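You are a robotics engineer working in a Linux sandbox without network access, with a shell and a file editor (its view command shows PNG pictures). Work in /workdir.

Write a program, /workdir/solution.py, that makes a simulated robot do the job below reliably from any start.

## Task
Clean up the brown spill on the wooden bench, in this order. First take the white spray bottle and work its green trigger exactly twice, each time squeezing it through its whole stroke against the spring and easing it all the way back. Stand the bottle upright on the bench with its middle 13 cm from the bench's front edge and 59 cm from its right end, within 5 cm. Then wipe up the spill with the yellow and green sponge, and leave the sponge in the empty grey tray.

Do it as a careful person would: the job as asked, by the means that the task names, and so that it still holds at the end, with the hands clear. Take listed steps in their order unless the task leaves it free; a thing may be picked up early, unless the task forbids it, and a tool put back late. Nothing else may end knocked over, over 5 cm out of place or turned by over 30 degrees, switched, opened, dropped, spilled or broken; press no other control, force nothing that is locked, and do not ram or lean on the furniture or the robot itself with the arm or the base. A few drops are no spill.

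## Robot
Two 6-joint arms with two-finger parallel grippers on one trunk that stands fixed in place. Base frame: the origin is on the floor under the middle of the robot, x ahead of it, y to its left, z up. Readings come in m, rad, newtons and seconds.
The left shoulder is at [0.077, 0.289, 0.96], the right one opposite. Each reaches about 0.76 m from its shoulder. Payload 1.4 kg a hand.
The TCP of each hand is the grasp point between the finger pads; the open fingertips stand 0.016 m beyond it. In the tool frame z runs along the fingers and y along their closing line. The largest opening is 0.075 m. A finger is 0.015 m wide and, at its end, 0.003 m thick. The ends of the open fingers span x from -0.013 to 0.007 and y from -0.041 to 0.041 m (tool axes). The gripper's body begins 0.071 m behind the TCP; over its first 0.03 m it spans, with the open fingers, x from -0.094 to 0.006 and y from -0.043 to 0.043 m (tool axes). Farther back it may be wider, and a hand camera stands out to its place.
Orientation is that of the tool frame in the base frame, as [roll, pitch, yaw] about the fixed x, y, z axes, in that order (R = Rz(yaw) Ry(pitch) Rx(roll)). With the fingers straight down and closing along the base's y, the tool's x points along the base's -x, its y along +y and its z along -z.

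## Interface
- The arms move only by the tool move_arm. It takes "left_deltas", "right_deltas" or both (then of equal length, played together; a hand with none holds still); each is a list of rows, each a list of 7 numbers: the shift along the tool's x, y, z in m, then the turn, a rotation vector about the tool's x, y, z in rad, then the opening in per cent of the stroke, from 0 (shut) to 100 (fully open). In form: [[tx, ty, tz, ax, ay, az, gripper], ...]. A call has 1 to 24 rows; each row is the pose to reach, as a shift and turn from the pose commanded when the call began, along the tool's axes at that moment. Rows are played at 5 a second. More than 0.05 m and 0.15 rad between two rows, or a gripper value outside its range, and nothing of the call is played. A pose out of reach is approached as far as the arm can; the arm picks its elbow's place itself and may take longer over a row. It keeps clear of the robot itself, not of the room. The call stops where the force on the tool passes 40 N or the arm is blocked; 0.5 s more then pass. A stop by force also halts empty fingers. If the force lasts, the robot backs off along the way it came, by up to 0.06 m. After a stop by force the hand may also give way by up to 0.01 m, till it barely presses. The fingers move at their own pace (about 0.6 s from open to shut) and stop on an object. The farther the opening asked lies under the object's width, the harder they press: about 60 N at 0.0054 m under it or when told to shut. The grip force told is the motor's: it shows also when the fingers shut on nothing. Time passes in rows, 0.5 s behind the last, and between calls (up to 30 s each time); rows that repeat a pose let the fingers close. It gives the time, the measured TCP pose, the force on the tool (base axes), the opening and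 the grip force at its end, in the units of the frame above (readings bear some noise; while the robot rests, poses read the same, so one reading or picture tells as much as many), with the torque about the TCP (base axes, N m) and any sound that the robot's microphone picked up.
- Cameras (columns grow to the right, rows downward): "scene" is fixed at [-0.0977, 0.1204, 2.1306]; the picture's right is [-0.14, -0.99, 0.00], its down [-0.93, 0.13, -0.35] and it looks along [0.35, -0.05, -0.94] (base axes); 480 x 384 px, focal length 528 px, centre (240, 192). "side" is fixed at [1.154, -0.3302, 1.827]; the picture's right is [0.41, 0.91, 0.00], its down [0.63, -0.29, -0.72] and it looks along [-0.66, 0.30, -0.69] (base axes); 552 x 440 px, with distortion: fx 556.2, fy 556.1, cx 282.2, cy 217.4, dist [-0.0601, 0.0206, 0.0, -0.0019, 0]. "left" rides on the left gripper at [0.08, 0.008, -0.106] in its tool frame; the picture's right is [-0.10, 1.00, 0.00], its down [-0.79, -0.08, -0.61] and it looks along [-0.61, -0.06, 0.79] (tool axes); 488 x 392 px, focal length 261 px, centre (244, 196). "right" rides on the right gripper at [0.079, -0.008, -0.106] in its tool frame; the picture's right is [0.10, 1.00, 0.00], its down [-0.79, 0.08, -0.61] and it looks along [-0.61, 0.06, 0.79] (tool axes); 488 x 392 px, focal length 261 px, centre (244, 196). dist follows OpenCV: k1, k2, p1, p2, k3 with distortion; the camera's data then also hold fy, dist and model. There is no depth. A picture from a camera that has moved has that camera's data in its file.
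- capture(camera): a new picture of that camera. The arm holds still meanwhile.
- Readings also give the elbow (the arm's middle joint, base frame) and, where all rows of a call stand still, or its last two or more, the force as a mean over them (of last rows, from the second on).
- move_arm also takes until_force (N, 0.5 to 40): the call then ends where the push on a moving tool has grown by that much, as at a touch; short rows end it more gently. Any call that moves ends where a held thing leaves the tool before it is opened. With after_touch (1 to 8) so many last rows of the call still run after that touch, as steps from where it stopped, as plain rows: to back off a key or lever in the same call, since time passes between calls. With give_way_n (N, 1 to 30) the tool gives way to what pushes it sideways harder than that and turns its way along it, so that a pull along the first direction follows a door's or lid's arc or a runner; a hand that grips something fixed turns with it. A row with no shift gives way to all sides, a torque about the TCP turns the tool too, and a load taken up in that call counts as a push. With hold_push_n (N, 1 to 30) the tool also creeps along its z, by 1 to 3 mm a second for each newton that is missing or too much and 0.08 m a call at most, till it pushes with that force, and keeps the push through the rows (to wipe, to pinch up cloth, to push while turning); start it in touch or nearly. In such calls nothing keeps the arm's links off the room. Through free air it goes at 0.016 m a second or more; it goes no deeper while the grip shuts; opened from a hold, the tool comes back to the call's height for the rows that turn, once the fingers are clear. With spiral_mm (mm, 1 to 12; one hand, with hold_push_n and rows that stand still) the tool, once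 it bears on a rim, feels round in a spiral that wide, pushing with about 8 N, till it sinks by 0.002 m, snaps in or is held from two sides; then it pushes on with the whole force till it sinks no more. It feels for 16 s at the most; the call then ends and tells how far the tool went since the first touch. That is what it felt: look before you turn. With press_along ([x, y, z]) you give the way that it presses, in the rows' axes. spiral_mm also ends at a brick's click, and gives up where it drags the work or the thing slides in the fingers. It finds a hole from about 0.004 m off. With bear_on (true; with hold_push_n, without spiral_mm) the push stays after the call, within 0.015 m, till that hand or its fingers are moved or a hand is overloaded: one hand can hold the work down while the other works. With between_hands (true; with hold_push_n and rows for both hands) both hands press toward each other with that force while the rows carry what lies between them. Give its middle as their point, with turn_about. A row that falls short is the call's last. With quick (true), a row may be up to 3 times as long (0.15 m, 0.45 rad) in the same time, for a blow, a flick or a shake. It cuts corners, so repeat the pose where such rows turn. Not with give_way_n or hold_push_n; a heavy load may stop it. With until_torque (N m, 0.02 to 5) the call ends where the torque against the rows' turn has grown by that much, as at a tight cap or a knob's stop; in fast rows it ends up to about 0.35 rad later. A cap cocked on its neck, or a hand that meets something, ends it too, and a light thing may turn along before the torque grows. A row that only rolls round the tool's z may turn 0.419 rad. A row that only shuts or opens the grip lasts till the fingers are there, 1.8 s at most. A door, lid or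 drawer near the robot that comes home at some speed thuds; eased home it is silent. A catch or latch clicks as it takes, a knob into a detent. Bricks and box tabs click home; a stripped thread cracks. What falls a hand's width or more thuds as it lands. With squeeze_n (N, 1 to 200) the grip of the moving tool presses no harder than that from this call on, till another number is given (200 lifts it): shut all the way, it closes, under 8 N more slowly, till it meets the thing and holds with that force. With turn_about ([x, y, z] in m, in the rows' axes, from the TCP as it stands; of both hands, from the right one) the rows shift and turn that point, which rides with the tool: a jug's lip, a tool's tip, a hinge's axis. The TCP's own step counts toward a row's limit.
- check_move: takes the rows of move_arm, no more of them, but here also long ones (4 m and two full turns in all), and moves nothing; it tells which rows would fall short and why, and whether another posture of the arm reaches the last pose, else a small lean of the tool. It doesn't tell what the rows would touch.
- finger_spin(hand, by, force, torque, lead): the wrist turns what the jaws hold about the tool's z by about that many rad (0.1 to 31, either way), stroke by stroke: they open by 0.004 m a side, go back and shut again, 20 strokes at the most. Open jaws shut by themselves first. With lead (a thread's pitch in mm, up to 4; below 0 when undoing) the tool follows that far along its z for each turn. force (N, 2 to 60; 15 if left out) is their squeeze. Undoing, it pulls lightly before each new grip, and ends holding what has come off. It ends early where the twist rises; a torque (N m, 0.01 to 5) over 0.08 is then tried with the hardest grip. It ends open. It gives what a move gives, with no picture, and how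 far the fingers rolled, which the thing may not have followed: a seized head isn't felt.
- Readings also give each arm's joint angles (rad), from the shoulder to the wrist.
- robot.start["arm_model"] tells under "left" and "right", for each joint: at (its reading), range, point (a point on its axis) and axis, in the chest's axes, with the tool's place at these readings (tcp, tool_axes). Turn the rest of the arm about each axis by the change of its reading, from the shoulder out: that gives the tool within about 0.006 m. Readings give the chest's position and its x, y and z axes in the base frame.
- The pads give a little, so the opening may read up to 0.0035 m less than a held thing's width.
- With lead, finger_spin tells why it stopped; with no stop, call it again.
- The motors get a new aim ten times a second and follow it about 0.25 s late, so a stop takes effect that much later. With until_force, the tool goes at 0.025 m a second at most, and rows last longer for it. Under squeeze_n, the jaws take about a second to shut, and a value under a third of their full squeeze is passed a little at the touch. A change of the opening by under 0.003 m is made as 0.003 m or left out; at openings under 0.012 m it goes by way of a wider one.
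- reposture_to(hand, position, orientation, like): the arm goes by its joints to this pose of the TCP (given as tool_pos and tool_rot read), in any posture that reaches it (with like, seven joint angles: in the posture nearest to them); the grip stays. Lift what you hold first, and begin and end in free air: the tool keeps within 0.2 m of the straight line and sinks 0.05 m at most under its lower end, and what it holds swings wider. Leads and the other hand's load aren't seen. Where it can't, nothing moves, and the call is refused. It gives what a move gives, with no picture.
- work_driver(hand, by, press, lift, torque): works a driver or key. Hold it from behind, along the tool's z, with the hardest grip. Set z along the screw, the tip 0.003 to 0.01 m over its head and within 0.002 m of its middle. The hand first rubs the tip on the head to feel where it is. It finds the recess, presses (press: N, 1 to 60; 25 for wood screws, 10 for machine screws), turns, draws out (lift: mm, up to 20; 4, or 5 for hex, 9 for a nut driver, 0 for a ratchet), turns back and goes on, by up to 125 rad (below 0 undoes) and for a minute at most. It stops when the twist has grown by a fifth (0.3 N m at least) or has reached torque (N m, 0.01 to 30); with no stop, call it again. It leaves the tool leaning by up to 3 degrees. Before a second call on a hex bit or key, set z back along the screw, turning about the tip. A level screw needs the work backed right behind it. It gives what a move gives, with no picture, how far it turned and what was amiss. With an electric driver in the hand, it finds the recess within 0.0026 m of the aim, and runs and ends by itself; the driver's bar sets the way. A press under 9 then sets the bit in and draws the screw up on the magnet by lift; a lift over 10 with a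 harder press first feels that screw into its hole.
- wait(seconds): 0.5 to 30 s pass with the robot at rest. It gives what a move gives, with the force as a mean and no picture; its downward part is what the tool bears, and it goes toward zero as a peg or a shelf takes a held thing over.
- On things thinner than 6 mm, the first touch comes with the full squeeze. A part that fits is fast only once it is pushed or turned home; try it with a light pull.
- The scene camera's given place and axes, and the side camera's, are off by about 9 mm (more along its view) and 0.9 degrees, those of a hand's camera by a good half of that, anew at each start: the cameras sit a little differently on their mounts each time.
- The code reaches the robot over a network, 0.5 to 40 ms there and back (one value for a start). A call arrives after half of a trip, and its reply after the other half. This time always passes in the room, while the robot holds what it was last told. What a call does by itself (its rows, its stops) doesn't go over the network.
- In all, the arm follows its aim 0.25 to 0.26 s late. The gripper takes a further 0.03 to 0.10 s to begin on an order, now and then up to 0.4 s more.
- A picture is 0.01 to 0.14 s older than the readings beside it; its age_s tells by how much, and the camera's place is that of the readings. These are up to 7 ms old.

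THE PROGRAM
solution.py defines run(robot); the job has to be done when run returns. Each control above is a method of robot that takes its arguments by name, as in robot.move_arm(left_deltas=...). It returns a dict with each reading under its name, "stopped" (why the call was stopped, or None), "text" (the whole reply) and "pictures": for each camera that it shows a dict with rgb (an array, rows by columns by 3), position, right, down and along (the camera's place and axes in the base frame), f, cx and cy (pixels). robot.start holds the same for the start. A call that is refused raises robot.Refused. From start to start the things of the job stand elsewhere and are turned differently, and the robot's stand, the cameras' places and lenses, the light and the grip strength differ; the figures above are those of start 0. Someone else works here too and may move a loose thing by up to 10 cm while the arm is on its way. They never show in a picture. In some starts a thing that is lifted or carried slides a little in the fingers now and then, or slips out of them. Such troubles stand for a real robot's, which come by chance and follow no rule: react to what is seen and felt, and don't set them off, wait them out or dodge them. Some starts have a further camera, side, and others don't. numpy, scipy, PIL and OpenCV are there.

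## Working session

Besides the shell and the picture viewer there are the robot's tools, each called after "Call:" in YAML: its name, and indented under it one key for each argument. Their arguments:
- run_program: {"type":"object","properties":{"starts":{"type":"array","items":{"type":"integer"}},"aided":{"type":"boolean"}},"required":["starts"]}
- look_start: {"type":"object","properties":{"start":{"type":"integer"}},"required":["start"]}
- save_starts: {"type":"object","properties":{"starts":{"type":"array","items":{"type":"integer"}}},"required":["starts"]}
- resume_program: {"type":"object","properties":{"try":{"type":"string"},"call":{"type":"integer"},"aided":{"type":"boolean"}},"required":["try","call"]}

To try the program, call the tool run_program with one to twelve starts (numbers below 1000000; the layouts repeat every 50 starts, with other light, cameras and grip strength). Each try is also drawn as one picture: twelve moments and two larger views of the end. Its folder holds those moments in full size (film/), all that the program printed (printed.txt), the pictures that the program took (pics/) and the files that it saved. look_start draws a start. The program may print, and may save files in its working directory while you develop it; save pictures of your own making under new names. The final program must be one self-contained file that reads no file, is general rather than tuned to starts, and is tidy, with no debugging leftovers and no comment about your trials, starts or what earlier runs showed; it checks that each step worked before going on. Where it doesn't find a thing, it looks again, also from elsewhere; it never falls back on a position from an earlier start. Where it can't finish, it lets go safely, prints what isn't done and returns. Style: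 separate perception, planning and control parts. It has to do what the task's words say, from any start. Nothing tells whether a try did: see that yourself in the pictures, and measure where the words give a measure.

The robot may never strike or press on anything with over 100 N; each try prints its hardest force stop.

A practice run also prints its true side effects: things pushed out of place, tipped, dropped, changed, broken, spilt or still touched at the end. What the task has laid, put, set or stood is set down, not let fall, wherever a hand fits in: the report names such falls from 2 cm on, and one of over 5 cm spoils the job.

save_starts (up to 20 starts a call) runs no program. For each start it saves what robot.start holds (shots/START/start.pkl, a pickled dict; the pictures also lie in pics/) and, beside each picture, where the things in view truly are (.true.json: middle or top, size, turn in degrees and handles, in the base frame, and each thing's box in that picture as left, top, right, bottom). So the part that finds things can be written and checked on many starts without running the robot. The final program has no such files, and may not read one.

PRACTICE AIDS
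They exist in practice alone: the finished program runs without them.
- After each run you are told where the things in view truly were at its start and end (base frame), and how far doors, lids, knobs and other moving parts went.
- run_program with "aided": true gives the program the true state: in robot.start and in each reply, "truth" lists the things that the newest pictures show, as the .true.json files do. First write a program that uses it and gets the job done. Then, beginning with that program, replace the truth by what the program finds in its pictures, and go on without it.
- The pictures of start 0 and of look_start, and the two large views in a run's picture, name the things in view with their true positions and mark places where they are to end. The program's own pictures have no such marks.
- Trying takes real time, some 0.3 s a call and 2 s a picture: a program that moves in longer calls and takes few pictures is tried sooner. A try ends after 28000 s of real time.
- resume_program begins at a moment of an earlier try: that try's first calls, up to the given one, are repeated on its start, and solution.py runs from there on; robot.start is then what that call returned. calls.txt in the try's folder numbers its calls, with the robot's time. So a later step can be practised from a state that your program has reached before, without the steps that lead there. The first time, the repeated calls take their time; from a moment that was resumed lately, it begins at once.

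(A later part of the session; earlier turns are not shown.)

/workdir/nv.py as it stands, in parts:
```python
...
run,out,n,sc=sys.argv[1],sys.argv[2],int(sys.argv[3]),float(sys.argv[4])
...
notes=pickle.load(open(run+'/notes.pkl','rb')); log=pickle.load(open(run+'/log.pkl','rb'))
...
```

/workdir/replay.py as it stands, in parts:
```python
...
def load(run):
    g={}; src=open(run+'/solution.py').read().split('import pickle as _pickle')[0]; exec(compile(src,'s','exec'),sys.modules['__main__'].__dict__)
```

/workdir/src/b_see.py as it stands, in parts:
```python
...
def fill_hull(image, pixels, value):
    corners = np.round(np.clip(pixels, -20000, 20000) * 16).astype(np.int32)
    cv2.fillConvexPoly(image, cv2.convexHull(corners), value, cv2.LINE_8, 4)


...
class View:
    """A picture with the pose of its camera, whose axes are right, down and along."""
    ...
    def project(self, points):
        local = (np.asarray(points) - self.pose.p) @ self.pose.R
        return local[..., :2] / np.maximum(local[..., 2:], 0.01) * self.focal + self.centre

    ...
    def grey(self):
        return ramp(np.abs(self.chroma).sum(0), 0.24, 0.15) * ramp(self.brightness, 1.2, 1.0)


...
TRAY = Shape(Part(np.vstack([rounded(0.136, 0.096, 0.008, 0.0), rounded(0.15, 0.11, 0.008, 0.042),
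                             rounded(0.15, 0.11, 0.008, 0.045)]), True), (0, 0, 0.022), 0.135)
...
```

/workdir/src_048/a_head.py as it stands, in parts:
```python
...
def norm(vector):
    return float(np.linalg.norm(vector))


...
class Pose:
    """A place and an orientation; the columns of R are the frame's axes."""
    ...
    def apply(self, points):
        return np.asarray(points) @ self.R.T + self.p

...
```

```bash
cd /workdir && python nv.py runs/070_start2274 v/a.png 4 0.9 138 224 | grep -v stain; python - <<'E'
import pickle,glob,numpy as np
v=[];t=[]
for d in sorted(glob.glob('runs/0[47][0568]_start*')+glob.glob('runs/03[5678]_start*')):
    try: notes=pickle.load(open(d+'/notes.pkl','rb'))
    except Exception: continue
    o=[(round(float(out[3]),2) if out else 0) for i,n,a,out in notes if n=='find_tray']
    tr=[(round(float(out[3]),2) if out else 0) for i,n,a,out in notes if n=='track_tray']
    v+=o;t+=tr
    if o and (min(o)<0.92 or 0 in tr): print(d,o,tr)
print(len(v),np.percentile(v,[1,5,10,50]),len(t),np.percentile(t,[1,5,10,50]))
E
```

```text
138 find_tray [0.535 0.399 0.75 ] h=49 lean=0.9 o=0.92 e=161.4
140 find_tray [0.539 0.4   0.754] h=49 lean=1.6 o=0.93 e=171.6
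142 find_sponge [0.596 0.201 0.742] h=35 lean=1.0 o=0.96 e=61.3
144 find_sponge [0.599 0.2   0.751] h=35 lean=0.2 o=0.97 e=69.9
147 track_sponge [0.601 0.197 0.753] h=34 lean=0.6 o=0.95 e=56.2
150 track_sponge [0.604 0.2   0.753] h=34 lean=1.1 o=0.94 e=49.8
176 track_tray None
184 sponge_clings <class 'numpy.bool'>
187 find_tray [0.535 0.399 0.749] h=49 lean=1.4 o=0.91 e=156.9
189 find_tray [0.54  0.398 0.754] h=48 lean=1.6 o=0.93 e=173.5
191 find_sponge [0.551 0.165 0.75 ] h=-14 lean=3.5 o=0.96 e=62.5
193 find_sponge [0.553 0.164 0.753] h=-15 lean=3.3 o=0.97 e=64.8
196 track_sponge [0.553 0.165 0.752] h=-15 lean=3.4 o=0.97 e=54.9
199 track_sponge [0.556 0.164 0.75 ] h=-15 lean=3.6 o=0.95 e=48.3
207 track_tray None
215 sponge_clings <class 'numpy.bool'>
218 find_tray [0.53 0.4  0.75] h=48 lean=1.3 o=0.89 e=80.0
220 find_tray [0.533 0.401 0.754] h=47 lean=1.1 o=0.88 e=83.0
222 find_sponge [0.529 0.4   0.748] h=49 lean=0.7 o=0.99 e=65.4
224 find_sponge [0.534 0.401 0.754] h=48 lean=0.8 o=0.97 e=70.0
runs/035_start112 [0.99, 0.98, 0.98, 0.98, 0.98, 0.98, 0.98, 0.98, 0.98, 0.98, 0.98, 0.98, 0.98, 0.98, 0.98, 0.98] [0, 0, 0, 0, 0, 0, 0, 0]
runs/035_start116 [0.98, 0.98, 0, 0.95, 0.96] [0.94]
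runs/037_start133 [0, 0.98, 0.98, 0.96, 0.95] [0.94]
runs/038_start200 [0, 0.98, 0.98, 0.97, 0.96] [0.96]
runs/045_start207 [0.99, 0.99, 0.94, 0.91] [0.97]
runs/045_start215 [0, 0.98, 0.98, 0.96, 0.96] [0.93]
runs/045_start216 [0, 0.98, 0.98, 0.95, 0.97] [0.93]
runs/070_start2265 [0, 0.98, 0.99, 0.96, 0.95] [0.94]
runs/070_start2274 [0.92, 0.93, 0.91, 0.93, 0.89, 0.88] [0, 0]
424 [0.   0.93 0.95 0.97] 102 [0.    0.    0.891 0.94 ]
```

View /workdir/v/a.png

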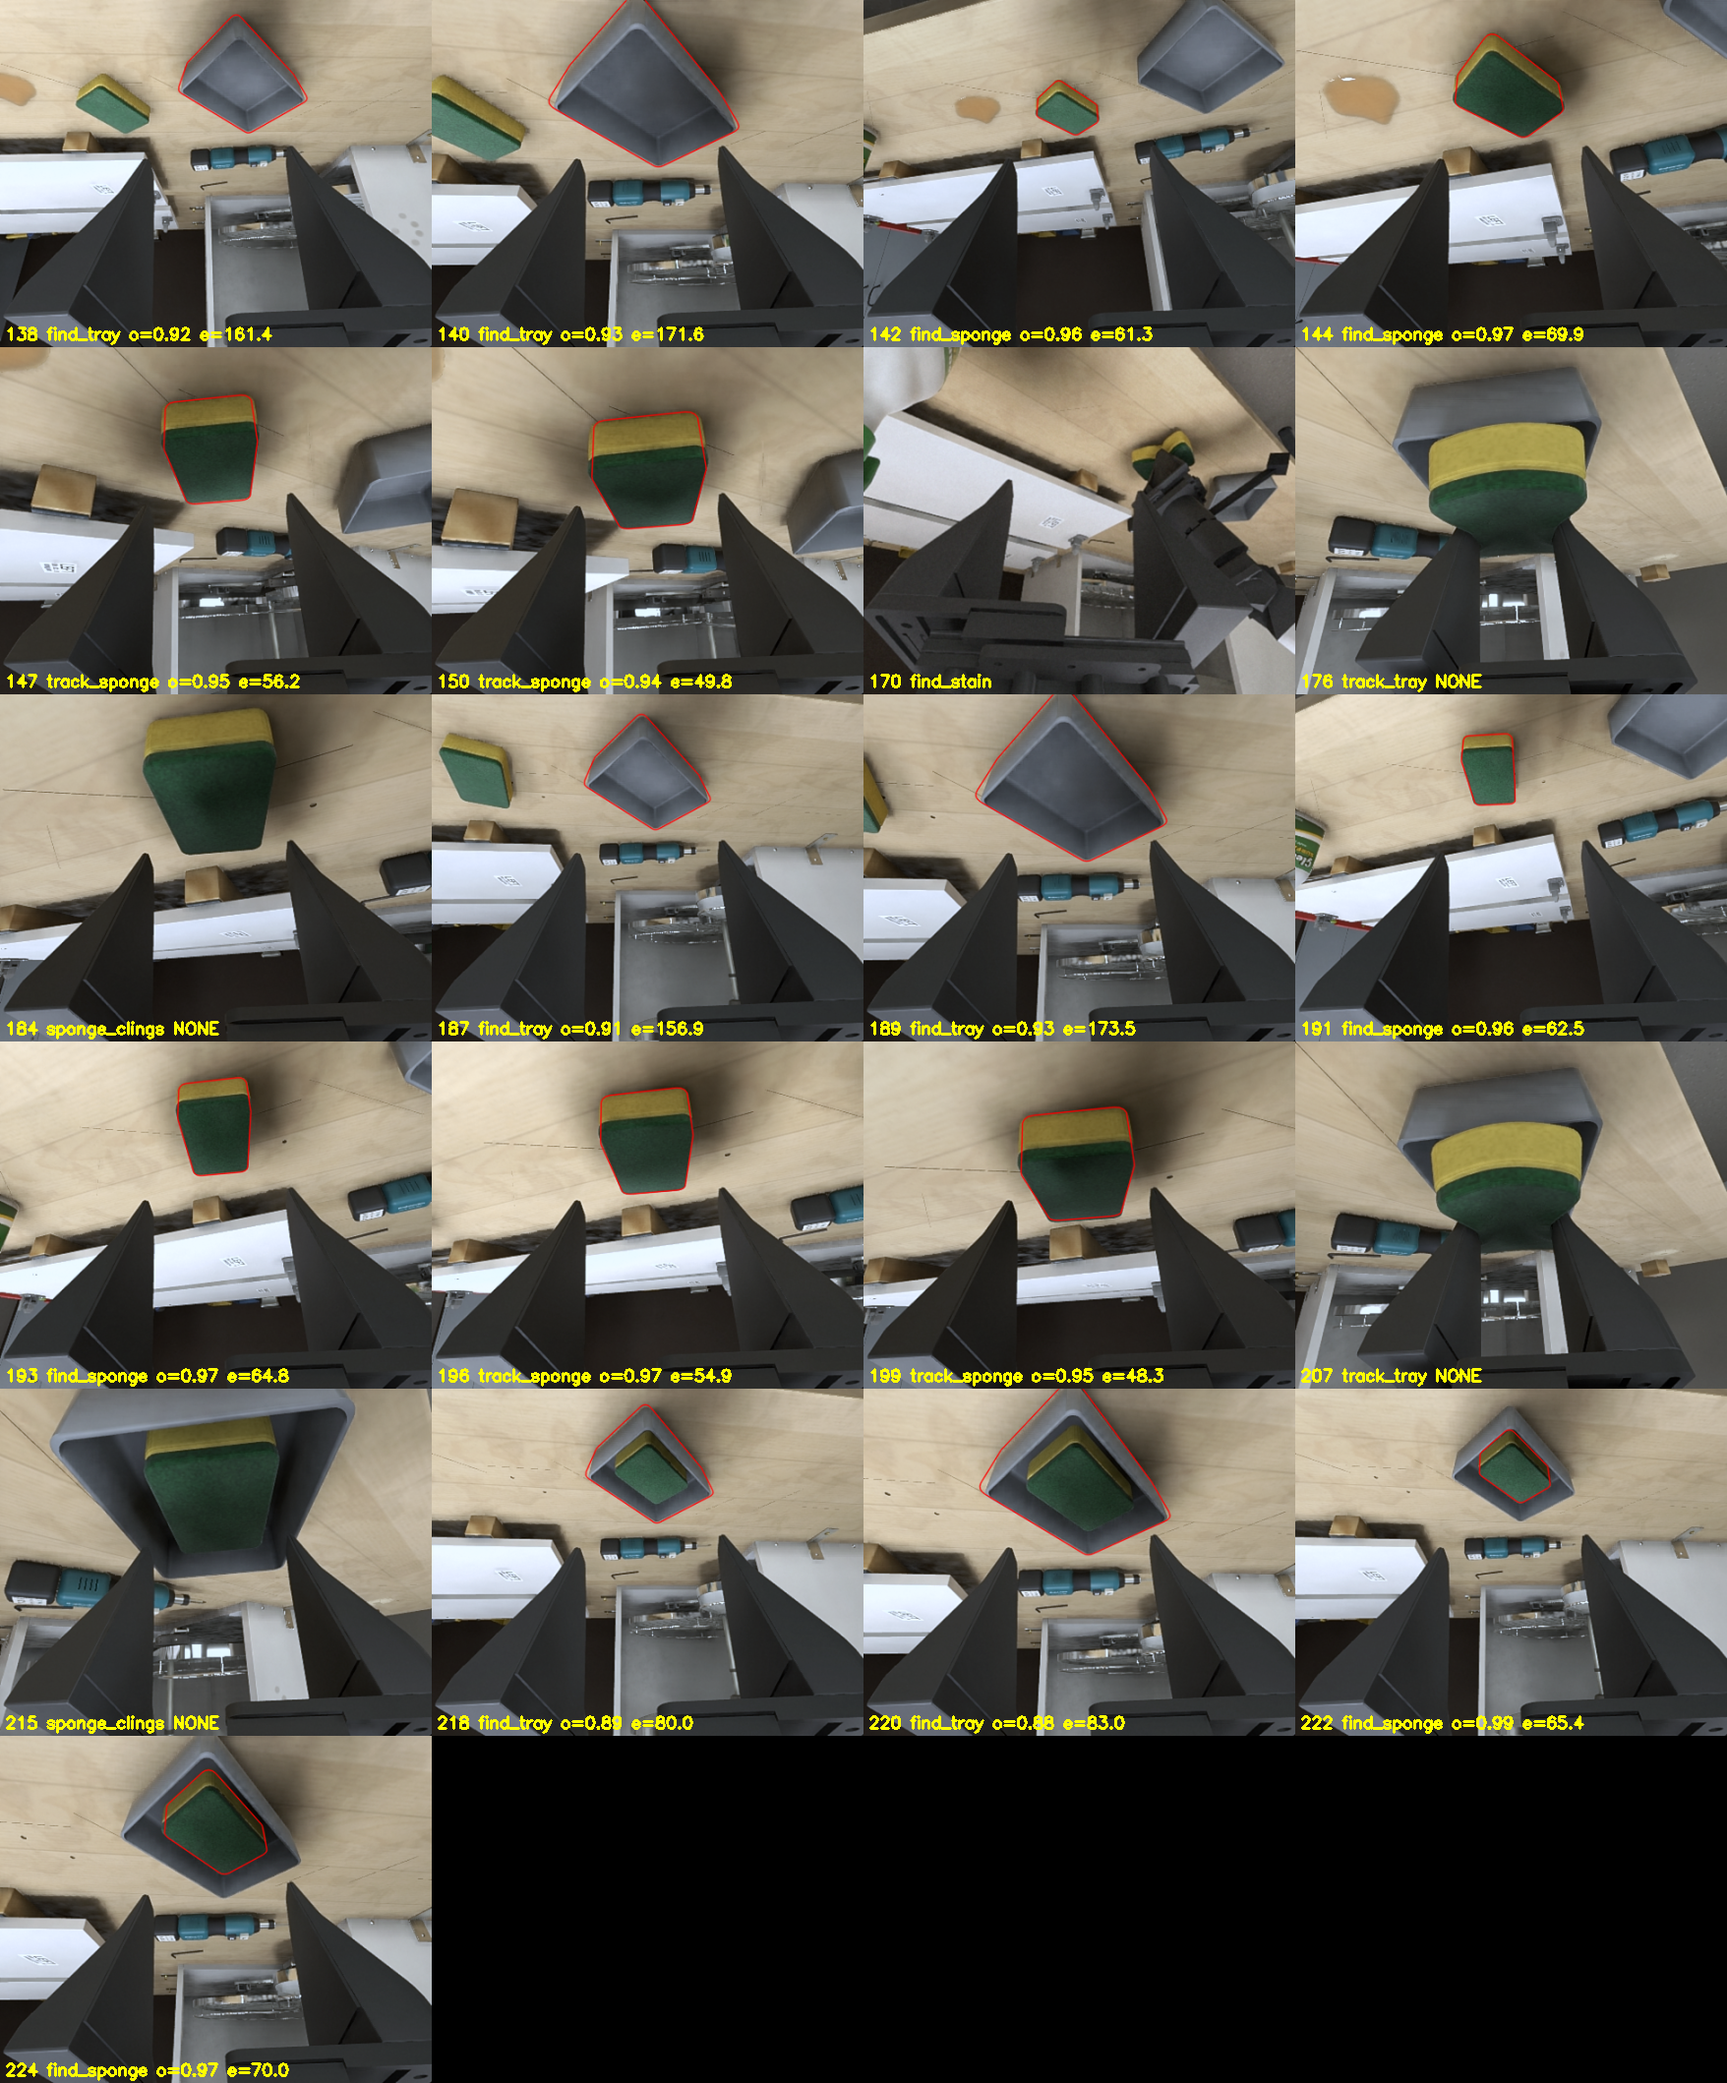

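```bash
cd /workdir && cat lib.py | head -30; cat > t61.py <<'E'
from lib import *
import glob
def unview(v):
    V=View({'rgb':v[3],'f':v[5],'cx':v[6][0]+.5,'cy':v[6][1]+.5},Pose(v[1],v[2])); V.clear=v[4].astype(np.float32); return V
rows=[]
for d in sorted(glob.glob('runs/0[47][0568]_start*')+glob.glob('runs/03[5678]_start*')):
    try: notes=pickle.load(open(d+'/notes.pkl','rb'))
    except Exception: continue
    n=[x for x in notes if x[1]=='find_tray' and x[3]]
    if len(n)<2: continue
    i,_,a,o=n[1]; V=unview(a[0]); P=Pose(o[1],o[2])
    m=np.zeros(V.clear.shape,np.uint8); fill_hull(m,V.project(P.apply(TRAY.parts.corners)),1)
    ins=cv2.erode(m,np.ones((11,11)))>0; ring=(cv2.dilate(m,np.ones((25,25)))>0)&(cv2.dilate(m,np.ones((3,3)))==0)&(V.clear>.5)
    w=V.warmth
    rows.append((d[5:],o[3],*np.percentile(w[ins],[3,50,97]),*np.percentile(w[ring],[3,20,50,90]),V.grey[ins].mean(),V.grey[ring].mean()))
rows.sort(key=lambda r:r[3])
for r in rows[:7]+rows[45:48]+rows[-7:]: print(r[0],np.round(r[1:],2))
E
python t61.py
```

```text
import pickle,glob,time,sys,os
src=''.join(open('/workdir/src/'+f).read() for f in ['a_head.py','b_see.py','c_plan.py','d_ctl.py'])
exec(compile(src,'all_src','exec'))
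np.set_printoptions(suppress=True,precision=4,linewidth=200)
def tool_of(rd,h):
    return Pose(np.array(rd[h+'_tool_pos']),Rotation.from_euler('xyz',rd[h+'_tool_rot']).as_matrix())
TW=[]
def views(run):
    """yield (index, hand, view, truth-dict, tool)"""
    log=pickle.load(open(run+'/log.pkl','rb')); st=log[0][2]; rd=st
    cams={h:HandCamera(st['pictures'][h],tool_of(st,h)) for h in ('left','right')}
    for h in cams: cams[h].calibrate(st['pictures'][h],tool_of(st,h))
    truth={}
    for n,k,r in log:
        for t in r.get('truth') or []: truth.setdefault(t['name'],t)
    out=[]
    for i,(n,k,r) in enumerate(log):
        if 'left_tool_pos' in r: rd=r
        for t in r.get('truth') or []: truth[t['name']]=t
        if n=='capture' and k['camera'] in cams:
            h=k['camera']; pic=r['pictures'][h]
            if rd[h+'_gripper_width']>0.074 and rd[h+'_tool_pos'][2]>0.97: cams[h].calibrate(pic,tool_of(rd,h))
            tool=tool_of(rd,h)@cams[h].twist; TW.append((h,np.round(np.degrees(turn_vector(cams[h].twist.R)),1)))
            out.append((i,h,cams[h].view(pic,tool,rd[h+'_gripper_width']),dict(truth),tool))
    return out
def true_bottle(t):
    b=t['spray bottle']; hd=rad(b['yaw']+180)
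    return Pose.upright(np.array(b['centre'])-0.005*along(hd)-[0,0,0.135],hd)
def true_sponge(t):
    c=np.array(t['sponge']['corners']); d=c[1]-c[0]
070_start2274 [ 0.93 -0.17 -0.14  0.02  0.18  0.19  0.22  0.27  0.97  0.13]
045_start218 [ 0.97 -0.14 -0.1  -0.02  0.2   0.22  0.24  0.34  1.    0.06]
046_start218 [ 0.98 -0.13 -0.1  -0.02  0.21  0.22  0.24  0.32  1.    0.05]
048_start234 [ 0.98 -0.11 -0.09 -0.    0.21  0.24  0.27  0.34  0.98  0.02]
035_start121 [ 0.97 -0.13 -0.09  0.06  0.21  0.22  0.25  0.31  1.    0.05]
048_start229 [ 0.98 -0.12 -0.09 -0.    0.24  0.25  0.27  0.32  1.    0.  ]
070_start2266 [ 0.98 -0.11 -0.08  0.04  0.24  0.26  0.28  0.34  1.    0.  ]
045_start213 [ 0.98 -0.06 -0.04  0.08  0.26  0.29  0.32  0.39  0.99  0.01]
046_start268 [ 0.99 -0.06 -0.04  0.02  0.27  0.29  0.31  0.38  1.    0.  ]
070_start2270 [ 0.99 -0.07 -0.04  0.09  0.27  0.3   0.33  0.39  1.    0.01]
048_start238 [ 0.98 -0.05 -0.02  0.08  0.27  0.31  0.34  0.41  1.    0.01]
045_start210 [ 0.98 -0.05 -0.02  0.06  0.29  0.32  0.34  0.41  0.99  0.  ]
037_start141 [ 0.98 -0.07 -0.02  0.08  0.27  0.29  0.33  0.36  1.    0.01]
070_start2271 [ 0.97 -0.07 -0.02  0.08  0.25  0.28  0.32  0.39  1.    0.01]
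045_start211 [ 0.95 -0.05 -0.02  0.1  -0.42  0.28  0.34  0.41  1.    0.08]
070_start2264 [ 0.98 -0.06 -0.01  0.04  0.29  0.33  0.35  0.39  1.    0.  ]
037_start135 [ 0.98 -0.08 -0.01  0.08 -0.08  0.29  0.33  0.36  1.    0.02]
```

```bash
cd /workdir && cat > t62.py <<'E'
from lib import *
from multiprocessing import Pool
def un(x,d):
    if isinstance(x,tuple) and x and isinstance(x[0],str):
        if x[0]=='Pose': return Pose(x[1],x[2])
        if x[0]=='View':
            V=View({'rgb':x[3],'f':x[5],'cx':x[6][0]+.5,'cy':x[6][1]+.5},Pose(x[1],x[2]))
            V.rgb=np.float32(x[3])*np.float32([np.exp(d/2),1,np.exp(-d/2)]); V.clear=x[4].astype(np.float32); return V
    if isinstance(x,list): return np.array(x,float)
    return x
def job(a):
    run,d=a; out=[]
    for i,name,args,o in pickle.load(open(run+'/notes.pkl','rb')):
        if name=='sponge_clings': continue
        r=globals()[name](*[un(x,d) for x in args])
        tag=name.split('_')[0][0]+name.split('_')[1][:2]
        if name=='find_stain': out.append(f'{tag}={max([len(p) for p in r[0]],default=0)}/{r[1]:.1f}')
        elif r is None: out.append(tag+'=NONE')
        elif name=='find_corner': out.append(f'{tag}={1000*norm(r-o):.0f}' if o is not None else tag+'=new')
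        else: out.append(f'{tag}={r.overlap:.2f}'[:-3].rstrip('0')+f'{r.overlap:.2f}'[1:])
    return f'{run[5:]} {d:+.2f} '+' '.join(out)
if __name__=='__main__':
    with Pool(8) as p:
        for s in p.imap(job,[('runs/'+r,float(d)) for r in sys.argv[1].split(',') for d in sys.argv[2].split(',')]): print(s)
E
OMP_NUM_THREADS=1 python t62.py 070_start2274 0.1,0,-0.03,-0.06,-0.1; OMP_NUM_THREADS=1 python t62.py 070_start2264 0,0.05,0.1
```

```text
070_start2274 +0.10 fco=NONE fco=NONE fst=889/0.8 fbo=NONE fbo=.85 fbo=.87 tbo=.92 fbo=.92 tbo=.91 fbo=.88 tbo=.91 fbo=.87 fbo=.88 tbo=.91 cbo=.89 tbo=.87 tbo=.79 fbo=.90 fst=1055/0.9 ftr=.98 ftr=.98 fsp=.96 fsp=.97 tsp=.96 tsp=.95 fst=0/1.0 ttr=.90 ftr=.98 ftr=.98 fsp=.96 fsp=.97 tsp=.97 tsp=.96 ttr=.90 ftr=.95 ftr=.95 fsp=.99 fsp=.97
070_start2274 +0.00 fco=0 fco=0 fst=874/0.8 fbo=NONE fbo=.85 fbo=.87 tbo=.92 fbo=.92 tbo=.90 fbo=.89 tbo=.89 fbo=.87 fbo=.89 tbo=.90 cbo=.88 tbo=.84 tbo=.75 fbo=.90 fst=1043/0.9 ftr=.92 ftr=.93 fsp=.96 fsp=.97 tsp=.95 tsp=.94 fst=0/1.0 ttr=NONE ftr=.91 ftr=.93 fsp=.97 fsp=.97 tsp=.97 tsp=.95 ttr=NONE ftr=NONE ftr=.94 fsp=.99 fsp=.97
070_start2274 -0.03 fco=2 fco=0 fst=859/0.8 fbo=NONE fbo=.85 fbo=.87 tbo=.92 fbo=.92 tbo=.90 fbo=.89 tbo=.89 fbo=.87 fbo=.88 tbo=.90 cbo=.88 tbo=.84 tbo=.73 fbo=.90 fst=1013/0.9 ftr=NONE ftr=NONE fsp=.96 fsp=.97 tsp=.95 tsp=.93 fst=0/1.0 ttr=NONE ftr=NONE ftr=NONE fsp=.97 fsp=.97 tsp=.96 tsp=.93 ttr=NONE ftr=NONE ftr=NONE fsp=.99 fsp=.97
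070_start2274 -0.06 fco=4 fco=0 fst=828/0.8 fbo=NONE fbo=.85 fbo=.87 tbo=.92 fbo=.91 tbo=.90 fbo=.89 tbo=.89 fbo=.87 fbo=.89 tbo=.90 cbo=.88 tbo=.84 tbo=.71 fbo=.90 fst=991/0.9 ftr=NONE ftr=NONE fsp=.96 fsp=.97 tsp=.95 tsp=.90 fst=0/1.0 ttr=NONE ftr=NONE ftr=NONE fsp=.96 fsp=.97 tsp=.95 tsp=.90 ttr=NONE ftr=NONE ftr=NONE fsp=.99 fsp=.97
070_start2274 -0.10 fco=8 fco=2 fst=767/0.8 fbo=.61 fbo=.85 fbo=.87 tbo=.92 fbo=.91 tbo=.90 fbo=.90 tbo=.89 fbo=.87 fbo=.90 tbo=.90 cbo=.88 tbo=.83 tbo=.70 fbo=.90 fst=971/0.9 ftr=NONE ftr=NONE fsp=.96 fsp=.97 tsp=.93 tsp=.86 fst=0/1.0 ttr=.88 ftr=NONE ftr=NONE fsp=.96 fsp=.97 tsp=.92 tsp=NONE ttr=.87 ftr=NONE ftr=NONE fsp=.98 fsp=.97
070_start2264 +0.00 fco=0 fco=0 fst=863/0.8 fbo=.88 fbo=.93 tbo=.92 fbo=.92 tbo=.91 fbo=.89 tbo=.89 cbo=.85 tbo=.87 tbo=.85 fbo=.91 fst=899/0.9 ftr=.98 ftr=.98 fsp=.96 fsp=.97 tsp=.96 tsp=.95 fst=0/1.0 ttr=.93 ftr=NONE ftr=.96 fsp=.98 fsp=.98
070_start2264 +0.05 fco=NONE fco=NONE fst=867/0.8 fbo=.88 fbo=.93 tbo=.92 fbo=.92 tbo=.92 fbo=.89 tbo=.89 cbo=.86 tbo=.87 tbo=.84 fbo=.91 fst=898/0.9 ftr=.97 ftr=.98 fsp=.97 fsp=.97 tsp=.96 tsp=.95 fst=0/1.0 ttr=.90 ftr=NONE ftr=.95 fsp=.98 fsp=.98
070_start2264 +0.10 fco=NONE fco=NONE fst=872/0.8 fbo=.88 fbo=.93 tbo=.92 fbo=.92 tbo=.92 fbo=.88 tbo=.91 cbo=.86 tbo=.87 tbo=.83 fbo=.91 fst=898/0.9 ftr=.96 ftr=.97 fsp=.97 fsp=.97 tsp=.96 tsp=.95 fst=0/1.0 ttr=NONE ftr=NONE ftr=NONE fsp=.98 fsp=.98
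```

```bash
cd /workdir && ls && wc -l src/*.py && cat build.sh && cat t62.py
```

```text
an3.py
build.sh
calib.py
col.py
crop.py
dev.py
devwrap.py
e1.py
e10.py
e11.py
e12.py
e2.py
e3.py
e4.py
e5.py
e6.py
e7.py
e8.py
e9.py
ed.py
faults.py
fbuild.sh
final_049.py
kin.py
lg.py
lib.py
lib_final.py
lint.py
mont.py
mp.py
nv.py
ov.py
pics
probe1.py
probe2.py
probe3.py
probe4.py
reach.py
reach2.py
replay.py
runs
shots
solution.py
src
src_029
src_045
src_048
start0
summ.py
t1.py
t10.py
t11.py
t12.py
t13.py
t14.py
t15.py
t16.py
t17.py
t18.py
t19.py
t2.py
t20.py
t21.py
t22.py
t23.py
t24.py
t25.py
t26.py
t27.py
t28.py
t29.py
t3.py
t30.py
t31.py
t32.py
t33.py
t34.py
t35.py
t36.py
t37.py
t38.py
t39.py
t4.py
t40.py
t41.py
t42.py
t43.py
t44.py
t45.py
t46.py
t47.py
t48.py
t49.py
t5.py
t50.py
t51.py
t52.py
t6.py
t60.py
t61.py
t62.py
t7.py
t8.py
t9.py
tips.pkl
tips.py
tips2.py
v
zoom.py
  130 src/a_head.py
  640 src/b_see.py
  441 src/c_plan.py
  183 src/d_ctl.py
  480 src/e_job.py
 1874 total
#!/bin/bash
cd /workdir; cat src/a_head.py src/b_see.py src/c_plan.py src/d_ctl.py src/e_job.py > solution.py
[ "$1" = final ] || cat devwrap.py >> solution.py
python -c "import ast;ast.parse(open('solution.py').read())"
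from lib import *
from multiprocessing import Pool
def un(x,d):
    if isinstance(x,tuple) and x and isinstance(x[0],str):
        if x[0]=='Pose': return Pose(x[1],x[2])
        if x[0]=='View':
            V=View({'rgb':x[3],'f':x[5],'cx':x[6][0]+.5,'cy':x[6][1]+.5},Pose(x[1],x[2]))
            V.rgb=np.float32(x[3])*np.float32([np.exp(d/2),1,np.exp(-d/2)]); V.clear=x[4].astype(np.float32); return V
    if isinstance(x,list): return np.array(x,float)
    return x
def job(a):
    run,d=a; out=[]
    for i,name,args,o in pickle.load(open(run+'/notes.pkl','rb')):
        if name=='sponge_clings': continue
        r=globals()[name](*[un(x,d) for x in args])
        tag=name.split('_')[0][0]+name.split('_')[1][:2]
        if name=='find_stain': out.append(f'{tag}={max([len(p) for p in r[0]],default=0)}/{r[1]:.1f}')
        elif r is None: out.append(tag+'=NONE')
        elif name=='find_corner': out.append(f'{tag}={1000*norm(r-o):.0f}' if o is not None else tag+'=new')
        else: out.append(f'{tag}={r.overlap:.2f}'[:-3].rstrip('0')+f'{r.overlap:.2f}'[1:])
    return f'{run[5:]} {d:+.2f} '+' '.join(out)
if __name__=='__main__':
    with Pool(8) as p:
        for s in p.imap(job,[('runs/'+r,float(d)) for r in sys.argv[1].split(',') for d in sys.argv[2].split(',')]): print(s)
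```

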